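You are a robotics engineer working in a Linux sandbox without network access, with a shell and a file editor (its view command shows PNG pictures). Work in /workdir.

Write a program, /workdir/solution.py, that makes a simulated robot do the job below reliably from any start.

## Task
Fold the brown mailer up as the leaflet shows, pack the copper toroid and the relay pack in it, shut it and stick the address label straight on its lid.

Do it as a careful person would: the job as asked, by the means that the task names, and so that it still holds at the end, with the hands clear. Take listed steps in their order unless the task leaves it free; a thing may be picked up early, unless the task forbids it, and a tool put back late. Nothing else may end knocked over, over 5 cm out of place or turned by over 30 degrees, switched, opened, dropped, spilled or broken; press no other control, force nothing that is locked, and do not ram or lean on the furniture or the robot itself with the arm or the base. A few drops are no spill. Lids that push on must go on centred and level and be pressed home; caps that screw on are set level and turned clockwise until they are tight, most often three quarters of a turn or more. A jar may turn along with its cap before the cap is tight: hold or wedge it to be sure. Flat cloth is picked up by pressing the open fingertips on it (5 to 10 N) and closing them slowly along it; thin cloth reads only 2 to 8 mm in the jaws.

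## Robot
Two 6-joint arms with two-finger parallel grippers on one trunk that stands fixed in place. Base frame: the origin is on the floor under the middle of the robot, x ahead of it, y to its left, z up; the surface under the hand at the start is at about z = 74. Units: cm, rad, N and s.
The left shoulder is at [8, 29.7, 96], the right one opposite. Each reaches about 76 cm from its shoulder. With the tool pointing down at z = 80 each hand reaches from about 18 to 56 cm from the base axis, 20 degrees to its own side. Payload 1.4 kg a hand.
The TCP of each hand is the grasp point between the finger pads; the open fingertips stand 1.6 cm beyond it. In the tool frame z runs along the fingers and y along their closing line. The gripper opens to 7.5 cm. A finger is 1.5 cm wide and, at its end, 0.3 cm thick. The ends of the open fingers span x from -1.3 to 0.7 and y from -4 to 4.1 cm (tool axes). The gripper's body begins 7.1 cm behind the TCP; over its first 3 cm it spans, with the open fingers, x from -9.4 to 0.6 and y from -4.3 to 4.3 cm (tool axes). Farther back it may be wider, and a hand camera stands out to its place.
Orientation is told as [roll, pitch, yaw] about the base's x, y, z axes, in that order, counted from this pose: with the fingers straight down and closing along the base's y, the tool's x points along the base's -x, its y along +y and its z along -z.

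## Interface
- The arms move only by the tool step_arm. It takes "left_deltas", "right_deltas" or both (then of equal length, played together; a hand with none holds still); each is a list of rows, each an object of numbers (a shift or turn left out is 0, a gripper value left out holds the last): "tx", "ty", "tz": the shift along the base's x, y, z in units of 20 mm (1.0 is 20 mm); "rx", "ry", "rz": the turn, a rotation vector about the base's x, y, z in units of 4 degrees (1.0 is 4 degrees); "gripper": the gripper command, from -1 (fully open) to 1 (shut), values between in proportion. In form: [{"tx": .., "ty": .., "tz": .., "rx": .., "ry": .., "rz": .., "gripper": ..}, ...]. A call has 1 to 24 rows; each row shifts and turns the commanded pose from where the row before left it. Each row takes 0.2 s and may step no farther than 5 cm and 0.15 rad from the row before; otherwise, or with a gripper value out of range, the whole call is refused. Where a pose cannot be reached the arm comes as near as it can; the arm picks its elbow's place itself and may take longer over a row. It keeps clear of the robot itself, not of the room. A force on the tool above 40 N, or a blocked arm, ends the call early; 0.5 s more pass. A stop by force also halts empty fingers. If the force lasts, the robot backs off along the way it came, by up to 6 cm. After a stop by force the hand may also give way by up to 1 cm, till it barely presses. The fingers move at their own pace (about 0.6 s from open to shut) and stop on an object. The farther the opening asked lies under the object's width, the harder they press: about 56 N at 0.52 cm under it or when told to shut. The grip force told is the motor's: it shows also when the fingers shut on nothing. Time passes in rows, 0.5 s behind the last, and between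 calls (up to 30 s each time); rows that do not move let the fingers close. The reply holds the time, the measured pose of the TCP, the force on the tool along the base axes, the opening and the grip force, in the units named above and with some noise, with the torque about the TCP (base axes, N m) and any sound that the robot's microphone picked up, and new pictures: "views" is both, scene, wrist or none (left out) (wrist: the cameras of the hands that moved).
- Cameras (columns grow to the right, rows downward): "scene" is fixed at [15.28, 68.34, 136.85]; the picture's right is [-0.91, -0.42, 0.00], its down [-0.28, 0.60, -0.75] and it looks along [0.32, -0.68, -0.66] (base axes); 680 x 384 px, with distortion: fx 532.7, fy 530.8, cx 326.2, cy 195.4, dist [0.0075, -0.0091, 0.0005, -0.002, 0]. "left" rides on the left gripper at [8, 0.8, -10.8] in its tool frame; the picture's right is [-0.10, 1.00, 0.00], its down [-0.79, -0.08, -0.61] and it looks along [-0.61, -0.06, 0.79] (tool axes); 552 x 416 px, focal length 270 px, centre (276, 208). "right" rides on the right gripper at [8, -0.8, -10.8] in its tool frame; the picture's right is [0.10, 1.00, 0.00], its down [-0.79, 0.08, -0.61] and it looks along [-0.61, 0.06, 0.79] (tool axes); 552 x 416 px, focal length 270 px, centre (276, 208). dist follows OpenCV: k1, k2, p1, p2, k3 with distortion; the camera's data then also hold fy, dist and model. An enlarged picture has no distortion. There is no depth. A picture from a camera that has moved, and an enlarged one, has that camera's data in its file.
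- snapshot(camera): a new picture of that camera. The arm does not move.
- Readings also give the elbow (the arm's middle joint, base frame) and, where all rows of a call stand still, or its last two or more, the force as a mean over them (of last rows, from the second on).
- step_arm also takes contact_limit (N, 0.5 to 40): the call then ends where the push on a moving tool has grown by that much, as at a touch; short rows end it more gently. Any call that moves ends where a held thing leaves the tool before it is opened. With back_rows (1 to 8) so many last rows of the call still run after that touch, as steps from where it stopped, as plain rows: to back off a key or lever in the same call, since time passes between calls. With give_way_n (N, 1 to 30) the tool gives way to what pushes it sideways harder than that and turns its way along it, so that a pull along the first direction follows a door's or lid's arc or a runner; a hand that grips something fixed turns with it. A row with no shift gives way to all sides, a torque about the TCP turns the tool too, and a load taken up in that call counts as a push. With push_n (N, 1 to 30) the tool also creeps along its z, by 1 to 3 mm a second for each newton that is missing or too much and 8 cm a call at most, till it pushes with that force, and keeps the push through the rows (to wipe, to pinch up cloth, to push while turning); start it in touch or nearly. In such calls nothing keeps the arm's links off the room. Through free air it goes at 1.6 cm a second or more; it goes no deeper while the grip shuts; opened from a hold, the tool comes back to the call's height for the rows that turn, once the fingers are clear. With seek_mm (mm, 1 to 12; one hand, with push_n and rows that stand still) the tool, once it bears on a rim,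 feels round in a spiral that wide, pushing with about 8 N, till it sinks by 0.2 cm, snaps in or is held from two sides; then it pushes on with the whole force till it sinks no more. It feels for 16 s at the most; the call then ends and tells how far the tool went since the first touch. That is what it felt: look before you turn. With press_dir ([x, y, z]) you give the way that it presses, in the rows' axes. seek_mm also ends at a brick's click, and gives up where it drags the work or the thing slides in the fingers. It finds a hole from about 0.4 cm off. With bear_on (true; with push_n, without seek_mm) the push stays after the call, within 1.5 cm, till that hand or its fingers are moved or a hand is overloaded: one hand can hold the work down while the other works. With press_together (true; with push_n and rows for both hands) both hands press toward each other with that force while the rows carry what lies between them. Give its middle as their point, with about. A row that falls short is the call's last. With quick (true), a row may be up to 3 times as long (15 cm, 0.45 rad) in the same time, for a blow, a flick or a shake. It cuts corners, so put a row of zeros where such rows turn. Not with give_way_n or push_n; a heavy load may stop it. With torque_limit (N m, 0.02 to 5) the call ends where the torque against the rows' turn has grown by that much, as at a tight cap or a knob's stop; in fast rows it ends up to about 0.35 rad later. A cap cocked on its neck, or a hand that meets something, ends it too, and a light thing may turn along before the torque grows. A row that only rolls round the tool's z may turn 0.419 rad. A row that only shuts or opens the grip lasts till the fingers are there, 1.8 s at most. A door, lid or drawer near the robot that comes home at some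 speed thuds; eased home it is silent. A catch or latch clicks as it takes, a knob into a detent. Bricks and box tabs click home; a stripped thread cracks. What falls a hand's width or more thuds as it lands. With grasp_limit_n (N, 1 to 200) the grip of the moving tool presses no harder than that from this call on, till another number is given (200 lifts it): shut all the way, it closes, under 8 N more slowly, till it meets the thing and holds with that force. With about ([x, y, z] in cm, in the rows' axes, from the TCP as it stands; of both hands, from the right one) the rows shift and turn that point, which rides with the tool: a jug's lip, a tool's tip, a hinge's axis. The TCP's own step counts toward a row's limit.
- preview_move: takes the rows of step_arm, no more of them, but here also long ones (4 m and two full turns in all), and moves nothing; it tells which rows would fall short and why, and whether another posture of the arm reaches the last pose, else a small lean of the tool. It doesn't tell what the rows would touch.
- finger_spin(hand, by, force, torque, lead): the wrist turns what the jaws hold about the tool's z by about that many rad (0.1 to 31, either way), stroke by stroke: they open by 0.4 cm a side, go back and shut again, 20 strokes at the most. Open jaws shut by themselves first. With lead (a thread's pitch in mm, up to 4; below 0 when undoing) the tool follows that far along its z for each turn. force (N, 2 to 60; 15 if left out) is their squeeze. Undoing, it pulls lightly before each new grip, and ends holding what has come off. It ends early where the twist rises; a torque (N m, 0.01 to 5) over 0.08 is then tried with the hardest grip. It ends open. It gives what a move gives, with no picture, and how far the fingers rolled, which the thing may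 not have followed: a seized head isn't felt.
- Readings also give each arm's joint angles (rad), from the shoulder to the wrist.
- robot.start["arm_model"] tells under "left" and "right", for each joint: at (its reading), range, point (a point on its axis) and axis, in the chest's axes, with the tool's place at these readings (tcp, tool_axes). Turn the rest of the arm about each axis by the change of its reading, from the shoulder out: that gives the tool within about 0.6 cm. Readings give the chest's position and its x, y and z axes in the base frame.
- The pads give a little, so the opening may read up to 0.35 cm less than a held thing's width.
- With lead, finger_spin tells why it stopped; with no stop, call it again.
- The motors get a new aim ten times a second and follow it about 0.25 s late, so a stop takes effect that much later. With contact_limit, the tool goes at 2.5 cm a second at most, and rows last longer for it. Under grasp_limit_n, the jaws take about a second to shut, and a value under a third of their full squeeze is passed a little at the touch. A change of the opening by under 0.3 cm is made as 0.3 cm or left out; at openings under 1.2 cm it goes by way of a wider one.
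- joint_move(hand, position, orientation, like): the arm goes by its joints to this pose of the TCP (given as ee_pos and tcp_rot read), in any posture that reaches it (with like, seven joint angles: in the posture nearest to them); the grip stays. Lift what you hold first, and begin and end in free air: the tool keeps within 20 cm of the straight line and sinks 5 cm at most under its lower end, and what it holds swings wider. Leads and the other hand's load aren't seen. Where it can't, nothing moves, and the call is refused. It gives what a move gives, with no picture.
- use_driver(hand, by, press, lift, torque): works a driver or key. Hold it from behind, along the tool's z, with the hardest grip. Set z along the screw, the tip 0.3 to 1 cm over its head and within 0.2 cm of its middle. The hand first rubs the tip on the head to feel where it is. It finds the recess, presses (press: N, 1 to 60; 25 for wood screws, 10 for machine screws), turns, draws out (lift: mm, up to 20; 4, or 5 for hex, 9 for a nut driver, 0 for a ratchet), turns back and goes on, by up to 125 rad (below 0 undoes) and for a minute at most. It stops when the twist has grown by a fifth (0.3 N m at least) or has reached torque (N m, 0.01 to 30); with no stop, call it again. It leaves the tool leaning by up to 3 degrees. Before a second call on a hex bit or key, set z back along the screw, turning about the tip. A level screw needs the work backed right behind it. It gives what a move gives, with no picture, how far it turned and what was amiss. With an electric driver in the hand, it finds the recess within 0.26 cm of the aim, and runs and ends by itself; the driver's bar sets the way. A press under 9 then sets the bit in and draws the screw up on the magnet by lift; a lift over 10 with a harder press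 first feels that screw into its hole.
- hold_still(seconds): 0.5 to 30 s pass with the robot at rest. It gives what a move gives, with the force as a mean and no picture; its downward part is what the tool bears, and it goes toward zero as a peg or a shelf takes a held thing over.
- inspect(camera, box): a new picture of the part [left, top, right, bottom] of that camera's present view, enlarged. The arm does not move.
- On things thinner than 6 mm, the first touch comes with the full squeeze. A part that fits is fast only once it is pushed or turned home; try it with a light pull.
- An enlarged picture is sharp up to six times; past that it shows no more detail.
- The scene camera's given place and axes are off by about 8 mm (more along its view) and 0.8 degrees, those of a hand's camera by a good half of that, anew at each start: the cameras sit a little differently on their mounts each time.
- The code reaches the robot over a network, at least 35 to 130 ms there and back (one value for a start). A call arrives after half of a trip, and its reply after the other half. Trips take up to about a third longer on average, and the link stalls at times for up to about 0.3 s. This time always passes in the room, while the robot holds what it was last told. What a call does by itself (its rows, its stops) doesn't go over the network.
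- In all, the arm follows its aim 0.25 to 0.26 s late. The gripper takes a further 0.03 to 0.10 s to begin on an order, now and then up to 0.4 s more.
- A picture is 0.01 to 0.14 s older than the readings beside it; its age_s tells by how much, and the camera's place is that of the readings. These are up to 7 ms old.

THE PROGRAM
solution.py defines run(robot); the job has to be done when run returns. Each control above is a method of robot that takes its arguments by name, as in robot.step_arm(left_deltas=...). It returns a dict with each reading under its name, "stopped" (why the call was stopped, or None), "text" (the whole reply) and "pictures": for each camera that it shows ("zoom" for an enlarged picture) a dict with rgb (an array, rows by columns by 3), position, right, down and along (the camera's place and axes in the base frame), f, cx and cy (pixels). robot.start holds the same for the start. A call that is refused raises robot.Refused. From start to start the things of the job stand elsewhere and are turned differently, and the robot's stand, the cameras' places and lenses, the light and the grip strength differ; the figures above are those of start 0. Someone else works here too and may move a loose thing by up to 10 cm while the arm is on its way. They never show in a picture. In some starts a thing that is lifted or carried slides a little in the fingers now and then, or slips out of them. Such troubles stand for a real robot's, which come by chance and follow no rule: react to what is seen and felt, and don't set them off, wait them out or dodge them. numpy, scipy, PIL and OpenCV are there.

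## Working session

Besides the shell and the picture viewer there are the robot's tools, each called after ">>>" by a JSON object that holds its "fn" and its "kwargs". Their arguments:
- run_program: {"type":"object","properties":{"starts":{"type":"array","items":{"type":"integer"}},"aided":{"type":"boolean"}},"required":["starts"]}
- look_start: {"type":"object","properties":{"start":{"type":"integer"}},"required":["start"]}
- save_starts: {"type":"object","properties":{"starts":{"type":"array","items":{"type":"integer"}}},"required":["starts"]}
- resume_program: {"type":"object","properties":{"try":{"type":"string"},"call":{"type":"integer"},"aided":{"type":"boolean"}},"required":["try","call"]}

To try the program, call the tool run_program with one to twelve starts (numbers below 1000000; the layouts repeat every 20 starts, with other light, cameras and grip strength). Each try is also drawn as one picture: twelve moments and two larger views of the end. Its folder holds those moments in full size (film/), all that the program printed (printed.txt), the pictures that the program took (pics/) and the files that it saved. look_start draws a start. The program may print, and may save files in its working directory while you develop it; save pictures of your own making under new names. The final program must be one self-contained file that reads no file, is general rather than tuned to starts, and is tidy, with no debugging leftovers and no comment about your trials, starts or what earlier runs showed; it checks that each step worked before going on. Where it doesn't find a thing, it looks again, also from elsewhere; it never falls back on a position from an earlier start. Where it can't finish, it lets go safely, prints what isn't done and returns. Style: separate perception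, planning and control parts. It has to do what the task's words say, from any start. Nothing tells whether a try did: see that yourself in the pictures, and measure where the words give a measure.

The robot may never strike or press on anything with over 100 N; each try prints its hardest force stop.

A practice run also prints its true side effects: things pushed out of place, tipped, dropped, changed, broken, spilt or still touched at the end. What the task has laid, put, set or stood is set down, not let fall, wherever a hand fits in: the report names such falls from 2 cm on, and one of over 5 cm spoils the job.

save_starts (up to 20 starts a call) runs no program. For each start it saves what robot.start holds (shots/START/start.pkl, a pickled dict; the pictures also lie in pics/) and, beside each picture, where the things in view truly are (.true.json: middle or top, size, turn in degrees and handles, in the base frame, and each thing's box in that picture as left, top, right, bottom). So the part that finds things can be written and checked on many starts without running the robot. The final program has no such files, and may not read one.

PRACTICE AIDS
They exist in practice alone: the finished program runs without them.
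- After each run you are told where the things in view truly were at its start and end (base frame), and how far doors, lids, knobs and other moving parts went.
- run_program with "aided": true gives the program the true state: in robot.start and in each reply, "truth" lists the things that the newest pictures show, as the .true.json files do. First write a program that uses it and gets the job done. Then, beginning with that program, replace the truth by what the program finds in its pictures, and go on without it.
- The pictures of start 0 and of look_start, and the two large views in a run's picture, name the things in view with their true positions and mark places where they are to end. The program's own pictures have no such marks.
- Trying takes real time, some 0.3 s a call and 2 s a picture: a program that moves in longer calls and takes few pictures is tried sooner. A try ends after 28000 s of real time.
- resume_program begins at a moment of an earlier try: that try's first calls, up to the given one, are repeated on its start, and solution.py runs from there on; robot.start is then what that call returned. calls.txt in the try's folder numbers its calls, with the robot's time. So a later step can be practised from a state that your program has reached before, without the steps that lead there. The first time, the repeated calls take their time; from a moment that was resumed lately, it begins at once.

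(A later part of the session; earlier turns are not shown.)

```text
truly, at the end (base frame, cm): address label middle [34.6, -7.1, 79.8], turned -98.0 degrees; brown mailer right wall top middle [33.2, -14.2, 79.8], turned to 81.1 degrees (shut 90.0, open 0.0); label feeder middle [50.5, -30.9, 77.7], turned -81.0 degrees; brown mailer right outer wall middle [33.1, -14.5, 77.0], turned to 89.6 degrees (shut 90.0, open 0.0); brown mailer right lid wing middle [33.4, -13.4, 77.5], turned to 88.9 degrees (shut 90.0, open 0.0); brown mailer right inner wall middle [33.2, -13.8, 77.1], turned to 98.1 degrees (shut 90.0, open 0.0); brown mailer right front ear middle [30.6, -13.8, 76.8], turned to 89.4 degrees (shut 90.0, open 0.0); brown mailer lid middle [34.2, -5.7, 79.5], turned to 91.5 degrees (shut 90.0, open 0.0); brown mailer back wall middle [38.7, -6.3, 77.0], turned to 91.3 degrees (shut 90.0, open 0.0); brown mailer tuck flap middle [29.9, -5.2, 76.9], turned to 88.0 degrees (shut 90.0, open 0.0); brown mailer left wall top middle [35.2, 2.7, 79.8], turned to 84.2 degrees (shut 90.0, open 0.0); brown mailer front wall middle [29.6, -5.2, 76.9], turned to 89.1 degrees (shut 90.0, open 0.0); brown mailer left outer wall middle [35.3, 3.1, 77.0], turned to 89.5 degrees (shut 90.0, open 0.0); brown mailer left inner wall middle [35.2, 2.4, 77.1], turned to 95.0 degrees (shut 90.0, open 0.0); brown mailer left lid wing middle [35.3, 2.0, 77.5], turned to 88.9 degrees (shut 90.0, open 0.0); leaflet middle [75.0, 14.5, 87.3], turned -97.0 degrees
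truly, parts that move: brown mailer right front ear turns from 90 (shut) to 0 (open) degrees: -0 at the start, -1.3 to 155.5 on the way, 89.4 at the end; brown mailer right outer wall turns from 90 (shut) to 0 (open) degrees: -0 at the start, -0.1 to 90.5 on the way, 89.6 at the end; brown mailer right wall top turns from 90 (shut) to 0 (open) degrees: -0 at the start, -0 to 93.9 on the way, 81.1 at the end; brown mailer right inner wall turns from 90 (shut) to 0 (open) degrees: -0 at the start, -0 to 113.3 on the way, 98.1 at the end; brown mailer front wall turns from 90 (shut) to 0 (open) degrees: 0 at the start, 0 to 134.8 on the way, 89.1 at the end; brown mailer left front ear turns from 90 (shut) to 0 (open) degrees: -0 at the start, -1 to 156.9 on the way, 89.4 at the end; brown mailer right back ear turns from 90 (shut) to 0 (open) degrees: 0 at the start, -1.2 to 171.1 on the way, 89.4 at the end; brown mailer left outer wall turns from 90 (shut) to 0 (open) degrees: -0 at the start, -0.1 to 90.4 on the way, 89.5 at the end

start 189: the program ran to its end; ended at 1853 s after 851 calls; force stops 0; side effects: none; picture: runs/140_start189/film.png
truly, at the start (base frame, cm): brown mailer middle [26.3, -1.3, 74.1], turned -97.0 degrees; copper toroid middle [36.2, 23.3, 74.8], turned -121.0 degrees; brown mailer inside top [26.7, -1.4, 74.3], turned -97.0 degrees; relay pack middle [35.5, 34.2, 74.8], turned 17.0 degrees; address label middle [42.4, -36.0, 81.6], turned -95.0 degrees; brown mailer right back ear middle [32.2, -12.5, 74.1], turned to 0.0 degrees (shut 90.0, open 0.0); brown mailer back wall middle [33.6, -2.2, 74.1], turned to -0.0 degrees (shut 90.0, open 0.0); brown mailer right outer wall middle [24.9, -12.9, 74.1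], turned to -0.0 degrees (shut 90.0, open 0.0); brown mailer right lid wing middle [39.6, -12.7, 74.1], turned to 0.0 degrees (shut 90.0, open 0.0); brown mailer right wall top middle [24.5, -16.0, 74.1], turned to -0.0 degrees (shut 90.0, open 0.0); brown mailer lid middle [40.7, -3.0, 74.1], turned to -0.0 degrees (shut 90.0, open 0.0); brown mailer right inner wall middle [24.2, -19.0, 74.1], turned to -0.0 degrees (shut 90.0, open 0.0); brown mailer right front ear middle [17.9, -10.8, 74.1], turned to -0.0 degrees (shut 90.0, open 0.0); brown mailer front wall middle [19.0, -0.4, 74.1], turned to 0.0 degrees (shut 90.0, open 0.0); brown mailer tuck flap middle [47.5, -3.8, 74.1], turned to -0.0 degrees (shut 90.0, open 0.0); brown mailer left back ear middle [34.7, 8.2, 74.1], turned to 0.0 degrees (shut 90.0, open 0.0)
truly, at the end (base frame, cm): brown mailer middle [39.8, 6.4, 74.1], turned -89.0 degrees; relay pack middle [41.7, 9.0, 75.1], turned -89.0 degrees; address label middle [42.4, -36.0, 81.6], turned -95.0 degrees; label feeder middle [48.0, -36.5, 77.7], turned -95.0 degrees; brown mailer left lid wing middle [39.4, 14.1, 80.8], turned to 89.6 degrees (shut 90.0, open 0.0); brown mailer left wall top middle [39.7, 14.9, 79.8], turned to 82.9 degrees (shut 90.0, open 0.0); brown mailer left outer wall middle [39.7, 15.2, 77.0], turned to 89.5 degrees (shut 90.0, open 0.0); brown mailer left inner wall middle [39.7, 14.5, 77.1], turned to 96.3 degrees (shut 90.0, open 0.0); brown mailer tuck flap middle [35.4, 6.3, 83.5], turned to 76.6 degrees (shut 90.0, open 0.0); brown mailer lid middle [40.8, 6.4, 82.4], turned to 51.6 degrees (shut 90.0, open 0.0); brown mailer front wall middle [35.3, 6.3, 76.9], turned to 90.8 degrees (shut 90.0, open 0.0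); brown mailer back wall middle [44.3, 6.5, 77.0], turned to 91.2 degrees (shut 90.0, open 0.0); brown mailer right wall top middle [40.0, -2.1, 79.8], turned to 81.5 degrees (shut 90.0, open 0.0); brown mailer right lid wing middle [39.7, -1.4, 80.8], turned to 87.9 degrees (shut 90.0, open 0.0); brown mailer right outer wall middle [40.0, -2.5, 77.0], turned to 89.6 degrees (shut 90.0, open 0.0); leaflet middle [66.4, 7.8, 87.3], turned -72.0 degrees
truly, parts that move: brown mailer right back ear turns from 90 (shut) to 0 (open) degrees: 0 at the start, -1.1 to 161.4 on the way, 89.4 at the end; brown mailer back wall turns from 90 (shut) to 0 (open) degrees: -0 at the start, -0.2 to 142.4 on the way, 91.2 at the end; brown mailer right outer wall turns from 90 (shut) to 0 (open) degrees: -0 at the start, -0 to 90.5 on the way, 89.6 at the end; brown mailer right lid wing turns from 90 (shut) to 0 (open) degrees: 0 at the start, -0.4 to 146.5 on the way, 87.9 at the end; brown mailer right wall top turns from 90 (shut) to 0 (open) degrees: -0 at the start, -0.1 to 93 on the way, 81.5 at the end; brown mailer lid turns from 90 (shut) to 0 (open) degrees: -0 at the start, -3.8 to 84.7 on the way, 51.6 at the end; brown mailer right inner wall turns from 90 (shut) to 0 (open) degrees: -0 at the start, -0 to 107.9 on the way, 97.7 at the end; brown mailer right front ear turns from 90 (shut) to 0 (open) degrees: -0 at the start, -0.7 to 155.4 on the way, 89.4 at the end

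start 190: the program ran to its end; ended at 1639 s after 754 calls; force stops 0; side effects: none; picture: runs/140_start190/film.png
truly, at the start (base frame, cm): brown mailer middle [25.5, -16.6, 74.1], turned -122.0 degrees; copper toroid middle [48.3, 11.3, 74.8], turned 145.0 degrees; brown mailer inside top [25.9, -16.8, 74.3], turned -122.0 degrees; relay pack middle [24.9, 3.9, 74.8], turned 35.0 degrees; address label middle [42.7, -47.8, 81.6], turned -89.0 degrees; brown mailer right lid wing middle [32.6, -32.5, 74.1], turned to 0.0 degrees (shut 90.0, open 0.0); brown mailer left front ear middle [25.1, -3.9, 74.1], turned to -0.0 degrees (shut 90.0, open 0.0); brown mailer left inner wall middle [35.1, -1.5, 74.1], turned to -0.0 degrees (shut 90.0, open 0.0); brown mailer left wall top middle [33.4, -4.1, 74.1], turned to -0.0 degrees (shut 90.0, open 0.0); brown mailer left outer wall middle [31.8, -6.7, 74.1], turned to -0.0 degrees (shut 90.0, open 0.0); brown mailer right back ear middle [26.0, -29.3, 74.1], turned to 0.0 degrees (shut 90.0, open 0.0); label feeder middle [48.4, -47.7, 77.7], turned -89.0 degrees; brown mailer tuck flap middle [43.6, -28.0, 74.1], turned to -0.0 degrees (shut 90.0, open 0.0); brown mailer lid middle [37.8, -24.4, 74.1], turned to -0.0 degrees (shut 90.0, open 0.0); brown mailer back wall middle [31.7, -20.5, 74.1], turned to -0.0 degrees (shut 90.0, open 0.0); brown mailer right outer wall middle [19.3, -26.4, 74.1], turned to -0.0 degrees (shut 90.0, open 0.0)
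truly, at the end (base frame, cm): brown mailer middle [41.8, -1.3, 74.1], turned -79.0 degrees; address label middle [42.5, -2.3, 79.7], turned -79.0 degrees; label feeder middle [48.4, -47.7, 77.7], turned -89.0 degrees; brown mailer left wall top middle [40.1, 7.0, 79.8], turned to 83.2 degrees (shut 90.0, open 0.0); brown mailer right wall top middle [43.5, -9.7, 79.8], turned to 81.6 degrees (shut 90.0, open 0.0); brown mailer left outer wall middle [40.1, 7.3, 77.0], turned to 89.5 degrees (shut 90.0, open 0.0); brown mailer right outer wall middle [43.5, -10.0, 77.0], turned to 89.5 degrees (shut 90.0, open 0.0); brown mailer left inner wall middle [40.2, 6.7, 77.1], turned to 96.0 degrees (shut 90.0, open 0.0); brown mailer right inner wall middle [43.4, -9.3, 77.1], turned to 97.6 degrees (shut 90.0, open 0.0); brown mailer left lid wing middle [40.4, 6.3, 77.5], turned to 89.6 degrees (shut 90.0, open 0.0); brown mailer left front ear middle [37.5, 6.5, 76.8], turned to 89.4 degrees (shut 90.0, open 0.0); brown mailer right lid wing middle [43.5, -8.9, 77.5], turned to 88.9 degrees (shut 90.0, open 0.0); brown mailer lid middle [41.8, -1.3, 79.5], turned to 91.5 degrees (shut 90.0, open 0.0); brown mailer front wall middle [37.3, -2.2, 76.9], turned to 89.1 degrees (shut 90.0, open 0.0); brown mailer tuck flap middle [37.6, -2.2, 76.9], turned to 88.0 degrees (shut 90.0, open 0.0); brown mailer back wall middle [46.2, -0.5, 77.0], turned to 91.4 degrees (shut 90.0, open 0.0)
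truly, parts that move: brown mailer right lid wing turns from 90 (shut) to 0 (open) degrees: 0 at the start, 0 to 147.3 on the way, 88.9 at the end; brown mailer left front ear turns from 90 (shut) to 0 (open) degrees: -0 at the start, -0.2 to 156.1 on the way, 89.4 at the end; brown mailer left inner wall turns from 90 (shut) to 0 (open) degrees: -0 at the start, -0.6 to 110.2 on the way, 96 at the end; brown mailer left wall top turns from 90 (shut) to 0 (open) degrees: -0 at the start, -0.5 to 98.9 on the way, 83.2 at the end; brown mailer left outer wall turns from 90 (shut) to 0 (open) degrees: -0 at the start, -0.1 to 90.4 on the way, 89.5 at the end; brown mailer right back ear turns from 90 (shut) to 0 (open) degrees: 0 at the start, -12.4 to 163 on the way, 89.4 at the end; brown mailer tuck flap turns from 90 (shut) to 0 (open) degrees: -0 at the start, -10.1 to 133.2 on the way, 88 at the end; brown mailer lid turns from 90 (shut) to 0 (open) degrees: -0 at the start, -4.1 to 91.5 on the way, 91.5 at the end

start 191: the program ran to its end; ended at 1846 s after 944 calls; force stops 1, the hardest at 40 N; side effects: none; picture: runs/140_start191/film.png
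truly, at the start (base frame, cm): brown mailer middle [21.6, 0.2, 74.1], turned -94.0 degrees; copper toroid middle [52.8, 14.5, 74.8], turned -104.0 degrees; brown mailer inside top [22.0, 0.2, 74.3], turned -94.0 degrees; relay pack middle [43.4, 32.5, 74.8], turned -103.0 degrees; address label middle [43.9, -39.9, 81.6], turned -58.0 degrees; brown mailer left back ear middle [29.6, 10.0, 74.1], turned to 0.0 degrees (shut 90.0, open 0.0); brown mailer left lid wing middle [36.8, 8.7, 74.1], turned to 0.0 degrees (shut 90.0, open 0.0); brown mailer left wall top middle [22.8, 14.9, 74.1], turned to -0.0 degrees (shut 90.0, open 0.0); brown mailer left outer wall middle [22.5, 11.8, 74.1], turned to -0.0 degrees (shut 90.0, open 0.0); brown mailer left inner wall middle [23.0, 18.0, 74.1], turned to -0.0 degrees (shut 90.0, open 0.0); brown mailer right back ear middle [28.0, -10.8, 74.1], turned to 0.0 degrees (shut 90.0, open 0.0); brown mailer right lid wing middle [35.4, -10.6, 74.1], turned to 0.0 degrees (shut 90.0, open 0.0); brown mailer back wall middle [29.0, -0.4, 74.1], turned to -0.0 degrees (shut 90.0, open 0.0); brown mailer right wall top middle [20.5, -14.6, 74.1], turned to -0.0 degrees (shut 90.0, open 0.0); brown mailer right inner wall middle [20.3, -17.6, 74.1], turned to -0.0 degrees (shut 90.0, open 0.0); brown mailer left front ear middle [15.3, 11.1, 74.1], turned to -0.0 degrees (shut 90.0, open 0.0)
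truly, at the end (base frame, cm): brown mailer middle [43.3, -17.2, 74.1], turned -90.0 degrees; address label middle [43.8, -18.4, 79.7], turned -85.0 degrees; brown mailer right wall top middle [43.3, -25.7, 79.8], turned to 79.1 degrees (shut 90.0, open 0.0); brown mailer right front ear middle [40.7, -25.7, 76.8], turned to 89.4 degrees (shut 90.0, open 0.0); brown mailer right lid wing middle [43.5, -24.9, 77.5], turned to 88.9 degrees (shut 90.0, open 0.0); brown mailer right inner wall middle [43.3, -25.3, 77.2], turned to 100.0 degrees (shut 90.0, open 0.0); brown mailer right outer wall middle [43.3, -26.0, 77.0], turned to 89.6 degrees (shut 90.0, open 0.0); brown mailer lid middle [43.3, -17.2, 79.5], turned to 91.4 degrees (shut 90.0, open 0.0); label feeder middle [48.8, -36.9, 77.7], turned -58.0 degrees; brown mailer front wall middle [38.7, -17.2, 76.9], turned to 89.1 degrees (shut 90.0, open 0.0); brown mailer tuck flap middle [39.0, -17.2, 76.9], turned to 88.2 degrees (shut 90.0, open 0.0); brown mailer back wall middle [47.8, -17.2, 77.0], turned to 91.3 degrees (shut 90.0, open 0.0); brown mailer left wall top middle [43.3, -8.6, 79.8], turned to 85.6 degrees (shut 90.0, open 0.0); brown mailer left lid wing middle [43.4, -9.4, 77.5], turned to 89.4 degrees (shut 90.0, open 0.0); brown mailer left inner wall middle [43.3, -9.0, 77.1], turned to 93.6 degrees (shut 90.0, open 0.0); brown mailer left outer wall middle [43.3, -8.3, 77.0], turned to 89.5 degrees (shut 90.0, open 0.0)
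truly, parts that move: brown mailer left back ear turns from 90 (shut) to 0 (open) degrees: 0 at the start, -1.4 to 160.7 on the way, 89.4 at the end; brown mailer left lid wing turns from 90 (shut) to 0 (open) degrees: 0 at the start, -1.6 to 149.8 on the way, 89.4 at the end; brown mailer left wall top turns from 90 (shut) to 0 (open) degrees: -0 at the start, -0.2 to 98.5 on the way, 85.6 at the end; brown mailer left outer wall turns from 90 (shut) to 0 (open) degrees: -0 at the start, -0.1 to 90.4 on the way, 89.5 at the end; brown mailer left inner wall turns from 90 (shut) to 0 (open) degrees: -0 at the start, -0 to 109.1 on the way, 93.6 at the end; brown mailer right back ear turns from 90 (shut) to 0 (open) degrees: 0 at the start, -14.4 to 159.1 on the way, 89.4 at the end; brown mailer right lid wing turns from 90 (shut) to 0 (open) degrees: 0 at the start, 0 to 147.4 on the way, 88.9 at the end; brown mailer back wall turns from 90 (shut) to 0 (open) degrees: -0 at the start, -0 to 143.1 on the way, 91.3 at the end

start 196: the program ran to its end; ended at 1396 s after 623 calls; force stops 0; side effects: none; picture: runs/140_start196/film.png
truly, at the start (base frame, cm): brown mailer middle [23.1, -3.7, 74.1], turned -99.0 degrees; copper toroid middle [50.1, 19.9, 74.8], turned -89.0 degrees; brown mailer inside top [23.5, -3.7, 74.3], turned -99.0 degrees; relay pack middle [45.8, 32.9, 74.8], turned 64.0 degrees; address label middle [26.5, -45.5, 81.6], turned -69.0 degrees; brown mailer right back ear middle [28.7, -15.1, 74.1], turned to 0.0 degrees (shut 90.0, open 0.0); brown mailer left back ear middle [31.8, 5.6, 74.1], turned to 0.0 degrees (shut 90.0, open 0.0); brown mailer back wall middle [30.4, -4.8, 74.1], turned to -0.0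 degrees (shut 90.0, open 0.0); brown mailer left wall top middle [25.4, 10.9, 74.1], turned to -0.0 degrees (shut 90.0, open 0.0); brown mailer right lid wing middle [36.0, -15.5, 74.1], turned to 0.0 degrees (shut 90.0, open 0.0); brown mailer left inner wall middle [25.8, 13.9, 74.1], turned to -0.0 degrees (shut 90.0, open 0.0); brown mailer left outer wall middle [24.9, 7.8, 74.1], turned to -0.0 degrees (shut 90.0, open 0.0); brown mailer lid middle [37.5, -5.9, 74.1], turned to -0.0 degrees (shut 90.0, open 0.0); brown mailer left lid wing middle [39.0, 3.7, 74.1], turned to 0.0 degrees (shut 90.0, open 0.0); brown mailer right outer wall middle [21.4, -15.2, 74.1], turned to -0.0 degrees (shut 90.0, open 0.0); brown mailer right wall top middle [20.9, -18.3, 74.1], turned to -0.0 degrees (shut 90.0, open 0.0)
truly, at the end (base frame, cm): brown mailer middle [37.0, -21.1, 74.1], turned -87.0 degrees; address label middle [37.0, -22.4, 79.8], turned -89.0 degrees; brown mailer right wall top middle [37.5, -29.6, 79.8], turned to 80.0 degrees (shut 90.0, open 0.0); brown mailer right lid wing middle [37.6, -28.8, 77.5], turned to 88.9 degrees (shut 90.0, open 0.0); brown mailer right inner wall middle [37.5, -29.2, 77.1], turned to 99.2 degrees (shut 90.0, open 0.0); brown mailer right outer wall middle [37.5, -29.9, 77.0], turned to 89.6 degrees (shut 90.0, open 0.0); brown mailer right front ear middle [34.9, -29.7, 76.8], turned to 89.4 degrees (shut 90.0, open 0.0); brown mailer lid middle [37.0, -21.1, 79.5], turned to 91.5 degrees (shut 90.0, open 0.0); brown mailer front wall middle [32.4, -21.4, 76.9], turned to 89.1 degrees (shut 90.0, open 0.0); brown mailer tuck flap middle [32.7, -21.3, 76.9], turned to 88.1 degrees (shut 90.0, open 0.0); brown mailer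 back wall middle [41.5, -20.8, 77.0], turned to 91.4 degrees (shut 90.0, open 0.0); label feeder middle [31.4, -43.3, 77.7], turned -72.0 degrees; brown mailer left wall top middle [36.5, -12.6, 79.8], turned to 83.4 degrees (shut 90.0, open 0.0); brown mailer left lid wing middle [36.7, -13.4, 77.5], turned to 90.0 degrees (shut 90.0, open 0.0); brown mailer left inner wall middle [36.5, -13.0, 77.1], turned to 95.8 degrees (shut 90.0, open 0.0); brown mailer left outer wall middle [36.5, -12.3, 77.0], turned to 89.5 degrees (shut 90.0, open 0.0)
truly, parts that move: brown mailer right back ear turns from 90 (shut) to 0 (open) degrees: 0 at the start, -13.8 to 162.1 on the way, 89.4 at the end; brown mailer left back ear turns from 90 (shut) to 0 (open) degrees: 0 at the start, -1.4 to 161.9 on the way, 89.4 at the end; brown mailer back wall turns from 90 (shut) to 0 (open) degrees: -0 at the start, -0.1 to 142.8 on the way, 91.4 at the end; brown mailer left wall top turns from 90 (shut) to 0 (open) degrees: -0 at the start, -0.1 to 98.5 on the way, 83.4 at the end; brown mailer right lid wing turns from 90 (shut) to 0 (open) degrees: 0 at the start, -0.4 to 147.1 on the way, 88.9 at the end; brown mailer left inner wall turns from 90 (shut) to 0 (open) degrees: -0 at the start, -0 to 110.4 on the way, 95.8 at the end; brown mailer left outer wall turns from 90 (shut) to 0 (open) degrees: -0 at the start, -0.1 to 90.5 on the way, 89.5 at the end; brown mailer lid turns from 90 (shut) to 0 (open) degrees: -0 at the start, -3.2 to 91.5 on the way, 91.5 at the end

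start 198: the program ran to its end; ended at 1572 s after 767 calls; force stops 0; side effects: none; picture: runs/140_start198/film.png
truly, at the start (base frame, cm): brown mailer middle [43.3, 4.7, 74.1], turned -78.0 degrees; copper toroid middle [66.2, 42.3, 74.8], turned -167.0 degrees; brown mailer inside top [43.7, 4.8, 74.3], turned -78.0 degrees; relay pack middle [69.3, 26.1, 74.8], turned -130.0 degrees; address label middle [59.8, -31.3, 81.6], turned -67.0 degrees; brown mailer left inner wall middle [39.5, 22.1, 74.1], turned to -0.0 degrees (shut 90.0, open 0.0); brown mailer right front ear middle [38.5, -7.1, 74.1], turned to -0.0 degrees (shut 90.0, open 0.0); brown mailer left wall top middle [40.1, 19.1, 74.1], turned to -0.0 degrees (shut 90.0, open 0.0); brown mailer left outer wall middle [40.8, 16.1, 74.1], turned to -0.0 degrees (shut 90.0, open 0.0); brown mailer front wall middle [36.2, 3.1, 74.1], turned to 0.0 degrees (shut 90.0, open 0.0); brown mailer right outer wall middle [45.8, -6.7, 74.1], turned to -0.0 degrees (shut 90.0, open 0.0); brown mailer right wall top middle [46.5, -9.8, 74.1], turned to -0.0 degrees (shut 90.0, open 0.0); brown mailer left front ear middle [34.0, 13.3, 74.1], turned to -0.0 degrees (shut 90.0, open 0.0); brown mailer right inner wall middle [47.1, -12.7, 74.1], turned to -0.0 degrees (shut 90.0, open 0.0); brown mailer left back ear middle [48.1, 16.4, 74.1], turned to 0.0 degrees (shut 90.0, open 0.0); brown mailer right back ear middle [52.6, -4.0, 74.1], turned to 0.0 degrees (shut 90.0, open 0.0)
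truly, at the end (base frame, cm): brown mailer middle [40.8, 1.5, 74.1], turned -98.0 degrees; address label middle [41.6, 0.3, 79.8], turned -99.0 degrees; brown mailer left wall top middle [42.0, 9.9, 79.8], turned to 81.8 degrees (shut 90.0, open 0.0); brown mailer left front ear middle [39.4, 10.3, 76.8], turned to 89.4 degrees (shut 90.0, open 0.0); brown mailer left outer wall middle [42.0, 10.2, 77.0], turned to 89.5 degrees (shut 90.0, open 0.0); brown mailer left inner wall middle [41.9, 9.5, 77.1], turned to 97.3 degrees (shut 90.0, open 0.0); brown mailer left lid wing middle [42.0, 9.1, 77.5], turned to 89.8 degrees (shut 90.0, open 0.0); brown mailer right wall top middle [39.6, -7.0, 79.8], turned to 78.0 degrees (shut 90.0, open 0.0); brown mailer right outer wall middle [39.5, -7.3, 77.0], turned to 89.6 degrees (shut 90.0, open 0.0); brown mailer right inner wall middle [39.6, -6.6, 77.2], turned to 101.1 degrees (shut 90.0, open 0.0); brown mailer lid middle [40.8, 1.4, 79.5], turned to 91.5 degrees (shut 90.0, open 0.0); brown mailer front wall middle [36.2, 2.1, 76.9], turned to 89.1 degrees (shut 90.0, open 0.0); brown mailer tuck flap middle [36.5, 2.1, 76.9], turned to 88.0 degrees (shut 90.0, open 0.0); label feeder middle [65.1, -29.0, 77.7], turned -67.0 degrees; brown mailer back wall middle [45.2, 0.8, 77.0], turned to 91.3 degrees (shut 90.0, open 0.0)
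truly, parts that move: brown mailer left inner wall turns from 90 (shut) to 0 (open) degrees: -0 at the start, -0 to 109.5 on the way, 97.3 at the end; brown mailer right front ear turns from 90 (shut) to 0 (open) degrees: -0 at the start, -0.4 to 154.3 on the way, 89.4 at the end; brown mailer left wall top turns from 90 (shut) to 0 (open) degrees: -0 at the start, -0.1 to 98.5 on the way, 81.8 at the end; brown mailer left outer wall turns from 90 (shut) to 0 (open) degrees: -0 at the start, -0.1 to 90.5 on the way, 89.5 at the end; brown mailer front wall turns from 90 (shut) to 0 (open) degrees: 0 at the start, 0 to 131.8 on the way, 89.1 at the end; brown mailer right outer wall turns from 90 (shut) to 0 (open) degrees: -0 at the start, -0.1 to 90.4 on the way, 89.6 at the end; brown mailer right wall top turns from 90 (shut) to 0 (open) degrees: -0 at the start, -0.1 to 92 on the way, 78 at the end; brown mailer left front ear turns from 90 (shut) to 0 (open) degrees: -0 at the start, -0 to 154.9 on the way, 89.4 at the end

start 199: the program ran to its end; ended at 1797 s after 840 calls; force stops 0; side effects: none; picture: runs/140_start199/film.png
truly, at the start (base frame, cm): brown mailer middle [30.3, -0.6, 74.1], turned -69.0 degrees; copper toroid middle [32.9, 25.7, 74.8], turned -103.0 degrees; brown mailer inside top [30.7, -0.5, 74.3], turned -69.0 degrees; relay pack middle [41.0, 26.3, 74.8], turned -147.0 degrees; address label middle [34.3, -40.2, 81.6], turned -53.0 degrees; brown mailer left inner wall middle [24.0, 16.1, 74.1], turned to -0.0 degrees (shut 90.0, open 0.0); brown mailer left wall top middle [25.1, 13.2, 74.1], turned to -0.0 degrees (shut 90.0, open 0.0); brown mailer right front ear middle [27.3, -12.9, 74.1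], turned to -0.0 degrees (shut 90.0, open 0.0); brown mailer left back ear middle [33.4, 11.7, 74.1], turned to 0.0 degrees (shut 90.0, open 0.0); brown mailer left outer wall middle [26.2, 10.3, 74.1], turned to -0.0 degrees (shut 90.0, open 0.0); brown mailer front wall middle [23.5, -3.2, 74.1], turned to 0.0 degrees (shut 90.0, open 0.0); brown mailer right outer wall middle [34.5, -11.5, 74.1], turned to -0.0 degrees (shut 90.0, open 0.0); brown mailer right wall top middle [35.6, -14.5, 74.1], turned to -0.0 degrees (shut 90.0, open 0.0); brown mailer left lid wing middle [40.5, 13.6, 74.1], turned to 0.0 degrees (shut 90.0, open 0.0); brown mailer left front ear middle [19.9, 6.6, 74.1], turned to -0.0 degrees (shut 90.0, open 0.0); brown mailer right inner wall middle [36.6, -17.3, 74.1], turned to -0.0 degrees (shut 90.0, open 0.0)
truly, at the end (base frame, cm): address label middle [32.5, -42.1, 81.5], turned -50.0 degrees; brown mailer right wall top middle [41.7, -19.7, 79.8], turned to 82.3 degrees (shut 90.0, open 0.0); label feeder middle [36.9, -38.4, 77.7], turned -50.0 degrees; brown mailer right front ear middle [39.2, -20.6, 76.8], turned to 89.4 degrees (shut 90.0, open 0.0); brown mailer right outer wall middle [41.8, -20.1, 77.0], turned to 89.5 degrees (shut 90.0, open 0.0); brown mailer right lid wing middle [41.6, -19.0, 77.5], turned to 88.9 degrees (shut 90.0, open 0.0); brown mailer right inner wall middle [41.6, -19.4, 77.1], turned to 96.9 degrees (shut 90.0, open 0.0); brown mailer lid middle [38.8, -11.7, 79.5], turned to 91.5 degrees (shut 90.0, open 0.0); brown mailer front wall middle [34.5, -13.3, 76.9], turned to 89.1 degrees (shut 90.0, open 0.0); brown mailer tuck flap middle [34.8, -13.2, 76.9], turned to 88.0 degrees (shut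 90.0, open 0.0); brown mailer back wall middle [43.0, -10.2, 77.0], turned to 91.4 degrees (shut 90.0, open 0.0); brown mailer left wall top middle [36.0, -3.7, 79.8], turned to 83.3 degrees (shut 90.0, open 0.0); brown mailer left lid wing middle [36.4, -4.4, 77.5], turned to 89.4 degrees (shut 90.0, open 0.0); brown mailer left inner wall middle [36.1, -4.0, 77.1], turned to 95.9 degrees (shut 90.0, open 0.0); brown mailer left outer wall middle [35.8, -3.4, 77.0], turned to 89.5 degrees (shut 90.0, open 0.0); leaflet middle [67.1, 1.3, 87.3], turned -107.0 degrees
truly, parts that move: brown mailer left inner wall turns from 90 (shut) to 0 (open) degrees: -0 at the start, -0 to 110 on the way, 95.9 at the end; brown mailer left wall top turns from 90 (shut) to 0 (open) degrees: -0 at the start, -0 to 98.5 on the way, 83.3 at the end; brown mailer right front ear turns from 90 (shut) to 0 (open) degrees: -0 at the start, -0 to 154.6 on the way, 89.4 at the end; brown mailer left back ear turns from 90 (shut) to 0 (open) degrees: 0 at the start, -1.3 to 154.4 on the way, 89.4 at the end; brown mailer left outer wall turns from 90 (shut) to 0 (open) degrees: -0 at the start, -0.1 to 90.5 on the way, 89.5 at the end; brown mailer front wall turns from 90 (shut) to 0 (open) degrees: 0 at the start, 0 to 132.4 on the way, 89.1 at the end; brown mailer right outer wall turns from 90 (shut) to 0 (open) degrees: -0 at the start, -0.1 to 90.5 on the way, 89.5 at the end; brown mailer right wall top turns from 90 (shut) to 0 (open) degrees: -0 at the start, -0.3 to 92.4 on the way, 82.3 at the end
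```

```bash
cd /workdir; cp -r src old/src_0640_10of12
python3 su.py 140 | cut -c1-700; for d in runs/140_*; do echo $d $(grep TASK $d/out.txt | tail -1); done
```

```text
== 180 t1835 real2325 cpu187 | calibr@21 | cleari@47 | cleari@70 | cleari@94 | front@98 mv | front@132 13 | front@151 22 | front@171 64 | front@184 mv 63 79 | back@211 mv mv | back@279 mv | back@310 | rbe@333 mv 89 | lbe@371 87 | lfe@395 87 | rfe@413 mv 88 | back@449 | rroll@467 | rroll@500 mv | relay@545 | conten@573 | copper@579 <<the copper toroid slipped from the fingers>> | conten@605 | copper@611 | conten@643 | rg@649 mv 88 | lg@687 89 | tuck@709 59 | lid@732 91 | label@775 mv | smooth@832 | None@855 <<The mailer is folded, packed, shut and labelled.>>
== 181 t1613 real2506 cpu501 | calibr@18 | cleari@42 | cleari@60 | front@64 mv mv 13 | front@117 <<out of the left arm's reach>> 22 | front@138 80 | back@151 mv | back@211 | rbe@232 83 | lbe@253 88 | lfe@273 89 | rfe@290 87 | back@309 | rroll@327 <<the right wall's tab did not click>> | back@362 | rroll@379 | rroll@409 | relay@443 | conten@467 | copper@473 | conten@500 | rg@506 88 | lg@529 89 | tuck@550 59 | lid@574 <<the lid did not go down>> 29 | rg@636 <<there is no room for the hands>> 88 | lg@643 <<there is no room for the hands>> 89 | lid@650 mv 29 90 | label@703 mv | smooth@756 <<The mailer is folded, packed, shut and labelled.>>
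== 184 t1653 real2222 cpu214 | calibr@18 | cleari@46 | front@50 mv 3 | front@81 15 | front@97 23 | front@117 78 | back@130 mv <<a move fell short>> | back@160 mv <<a move fell short>> | back@186 | back@230 mv mv mv mv mv | rbe@321 84 | lbe@353 | lfe@379 88 | rfe@397 mv 86 | back@429 | rroll@446 | rroll@478 | relay@511 | conten@533 | copper@539 | conten@560 | rg@566 88 | lg@589 89 | tuck@616 59 | lid@641 91 | label@682 | smooth@721 | None@744 <<The mailer is folded, packed, shut and labelled.>>
== 185 t1336 real1765 cpu97 | calibr@20 | cleari@42 <<the fingers missed the relay pack>> | cleari@62 | cleari@92 | front@96 13 | front@116 23 | front@137 80 | back@150 mv | back@205 | rbe@227 89 | lbe@253 90 | lfe@275 88 | rfe@293 88 | back@314 | rroll@335 | rroll@369 | relay@403 | conten@431 | copper@437 | conten@464 | rg@470 87 | lg@495 90 | tuck@519 58 | lid@545 91 | label@585 | smooth@625 | None@648 <<The mailer is folded, packed, shut and labelled.>>
== 186 t1531 real1994 cpu124 | calibr@16 | cleari@38 | cleari@60 | cleari@81 | front@85 13 | front@102 22 | front@122 61 | front@135 mv 61 78 | back@163 | back@207 | rbe@231 94 | lbe@253 90 | lfe@278 88 | rfe@297 88 | back@318 | rroll@336 <<the right wall's tab did not click>> | back@371 | rroll@391 | rroll@425 | relay@458 | conten@484 | copper@490 | conten@517 | rg@523 88 | lg@548 89 | tuck@571 59 | lid@596 91 | label@640 | smooth@684 | None@707 <<The mailer is folded, packed, shut and labelled.>>
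== 188 t1507 real1931 cpu135 | calibr@22 | cleari@50 | cleari@69 | front@73 4 | front@88 5 | front@105 17 | front@125 79 | back@138 mv | back@192 mv | rbe@225 mv mv mv mv 96 | lbe@297 mv 87 | lfe@331 89 | rfe@350 88 | back@369 | rroll@387 | rroll@420 | relay@451 | conten@478 | copper@484 | conten@511 | rg@517 88 | lg@539 85 | tuck@563 58 | lid@587 91 | label@625 | smooth@660 | None@683 <<The mailer is folded, packed, shut and labelled.>>
== 189 t1847 real2261 cpu150 | calibr@18 | cleari@46 | cleari@64 <<the copper toroid slipped from the fingers>> | cleari@81 | cleari@111 | front@115 mv | front@145 <<the fingers did not catch the edge>> | front@164 <<the fingers did not catch the edge>> | front@183 12 | front@203 22 | front@220 79 | back@233 mv | back@287 mv | rbe@321 90 | lbe@344 88 | lfe@369 87 | rfe@386 88 | back@404 | rroll@423 | rroll@454 | relay@485 | conten@506 | copper@512 | conten@533 | rg@539 mv 87 | lg@573 90 | tuck@596 60/65 | lid@622 35 | lid@675 mv 35 51 | lid@723 47 | lid@762 46 | lid@801 mv 46 51 | lid@847 <<lid: it did not work out in several tries>>
== 190 t1634 real2035 cpu142 | calibr@16 | cleari@42 <<no room to move the relay pack>> | cleari@54 | cleari@66 | cleari@84 | cleari@108 | front@112 mv <<a move fell short>> | front@142 mv | front@171 12 | front@186 21 | front@204 61 | front@217 75 | back@229 mv | back@286 | rbe@307 mv 91 | lbe@345 86 | lfe@367 88 | rfe@386 87 | back@407 | rroll@425 | rroll@458 | relay@492 | conten@517 | copper@523 | conten@551 | rg@557 88 | lg@582 89 | tuck@605 59 | lid@631 | label@675 mv | smooth@730 | None@753 <<The mailer is folded, packed, shut and labelled.>>
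== 191 t1840 real2319 cpu184 | calibr@23 | cleari@51 | cleari@74 | front@78 mv mv <<the fingers did not catch the edge>> | front@123 | front@138 <<a move fell short>> 3 | front@157 mv 3 13 | front@190 <<a move fell short>> 14 | front@209 <[220] stopped in row 3 (left hand): the force on the tool passed its limit > <<a hand was stopped>> 15 | front@228 81 | back@241 | back@284 | rbe@306 89 | lbe@330 mv 90 | lfe@365 88 | rfe@384 88 | back@404 | rroll@421 | rroll@455 | relay@489 | conten@517 | copper@523 | conten@551 | rg@557 mv 88 | lg@594 89 | tuck@620 mv 58 | lid@661 90 | label@698 mv mv mv mv mv mv mv mv mv mv <<there is no room for the hands>> | label@828 mv mv | smooth@901 <<a move fell s
== 196 t1392 real2567 cpu141 | calibr@21 | cleari@49 | cleari@70 | cleari@94 | front@98 mv 13 | front@130 23 | front@149 80 | back@162 mv | back@216 | rbe@235 mv 90 | lbe@269 91 | lfe@288 88 | rfe@306 87 | back@326 | rroll@344 | rroll@376 | relay@407 | conten@431 | copper@437 | conten@462 | rg@468 88 | lg@492 90 | tuck@517 57 | lid@541 91 | label@578 mv | smooth@622 <<The mailer is folded, packed, shut and labelled.>>
== 198 t1567 real1978 cpu121 | calibr@50 | cleari@74 | cleari@89 | cleari@115 | front@119 <<the fingers did not catch the edge>> | front@138 | front@158 | front@177 14 | front@197 23 | front@218 61 | front@231 mv 61 77 | back@258 | back@303 mv | rbe@340 89 | lbe@365 91 | lfe@388 88 | rfe@408 87 | back@429 | rroll@449 | rroll@482 | relay@515 | conten@544 | copper@550 | conten@578 | rg@584 84 | lg@609 89 | tuck@634 59/114 | lid@658 | label@700 | smooth@743 | None@766 <<The mailer is folded, packed, shut and labelled.>>
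== 199 t1790 real2196 cpu200 | calibr@18 | cleari@46 | cleari@66 | cleari@85 | front@89 mv <<the fingers did not catch the edge>> | front@120 <<the fingers did not catch the edge>> | front@135 14 | front@151 23 | front@170 60 | front@183 77 | back@196 mv | back@251 mv mv | rbe@303 90 | lbe@327 86 | lfe@353 88 | rfe@373 87 | back@392 | rroll@411 | rroll@446 mv | relay@493 | conten@520 | copper@526 | conten@553 | rg@559 mv 87 | lg@596 89 | tuck@619 58 | lid@642 91 | label@686 mv <<the label did not come off its backing>> | label@729 <<the label did not come off its backing>> | label@759 <<the label did not come off its backing>> | label@783 <<the fingers did not get the label>> | label@814 <<t
runs/140_start180 TASK None call 855 t 1835 real 2325 cpu 187
runs/140_start181 TASK smoothing call 756 t 1613 real 2506 cpu 501
runs/140_start184 TASK None call 744 t 1653 real 2222 cpu 214
runs/140_start185 TASK None call 648 t 1336 real 1765 cpu 97
runs/140_start186 TASK None call 707 t 1531 real 1994 cpu 124
runs/140_start188 TASK None call 683 t 1507 real 1931 cpu 135
runs/140_start189 TASK lid call 847 t 1847 real 2261 cpu 150
runs/140_start190 TASK None call 753 t 1634 real 2035 cpu 142
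runs/140_start191 TASK None call 943 t 1840 real 2319 cpu 184
runs/140_start196 TASK smoothing call 622 t 1392 real 2567 cpu 141
runs/140_start198 TASK None call 766 t 1567 real 1978 cpu 121
runs/140_start199 TASK label call 836 t 1790 real 2196 cpu 200
```

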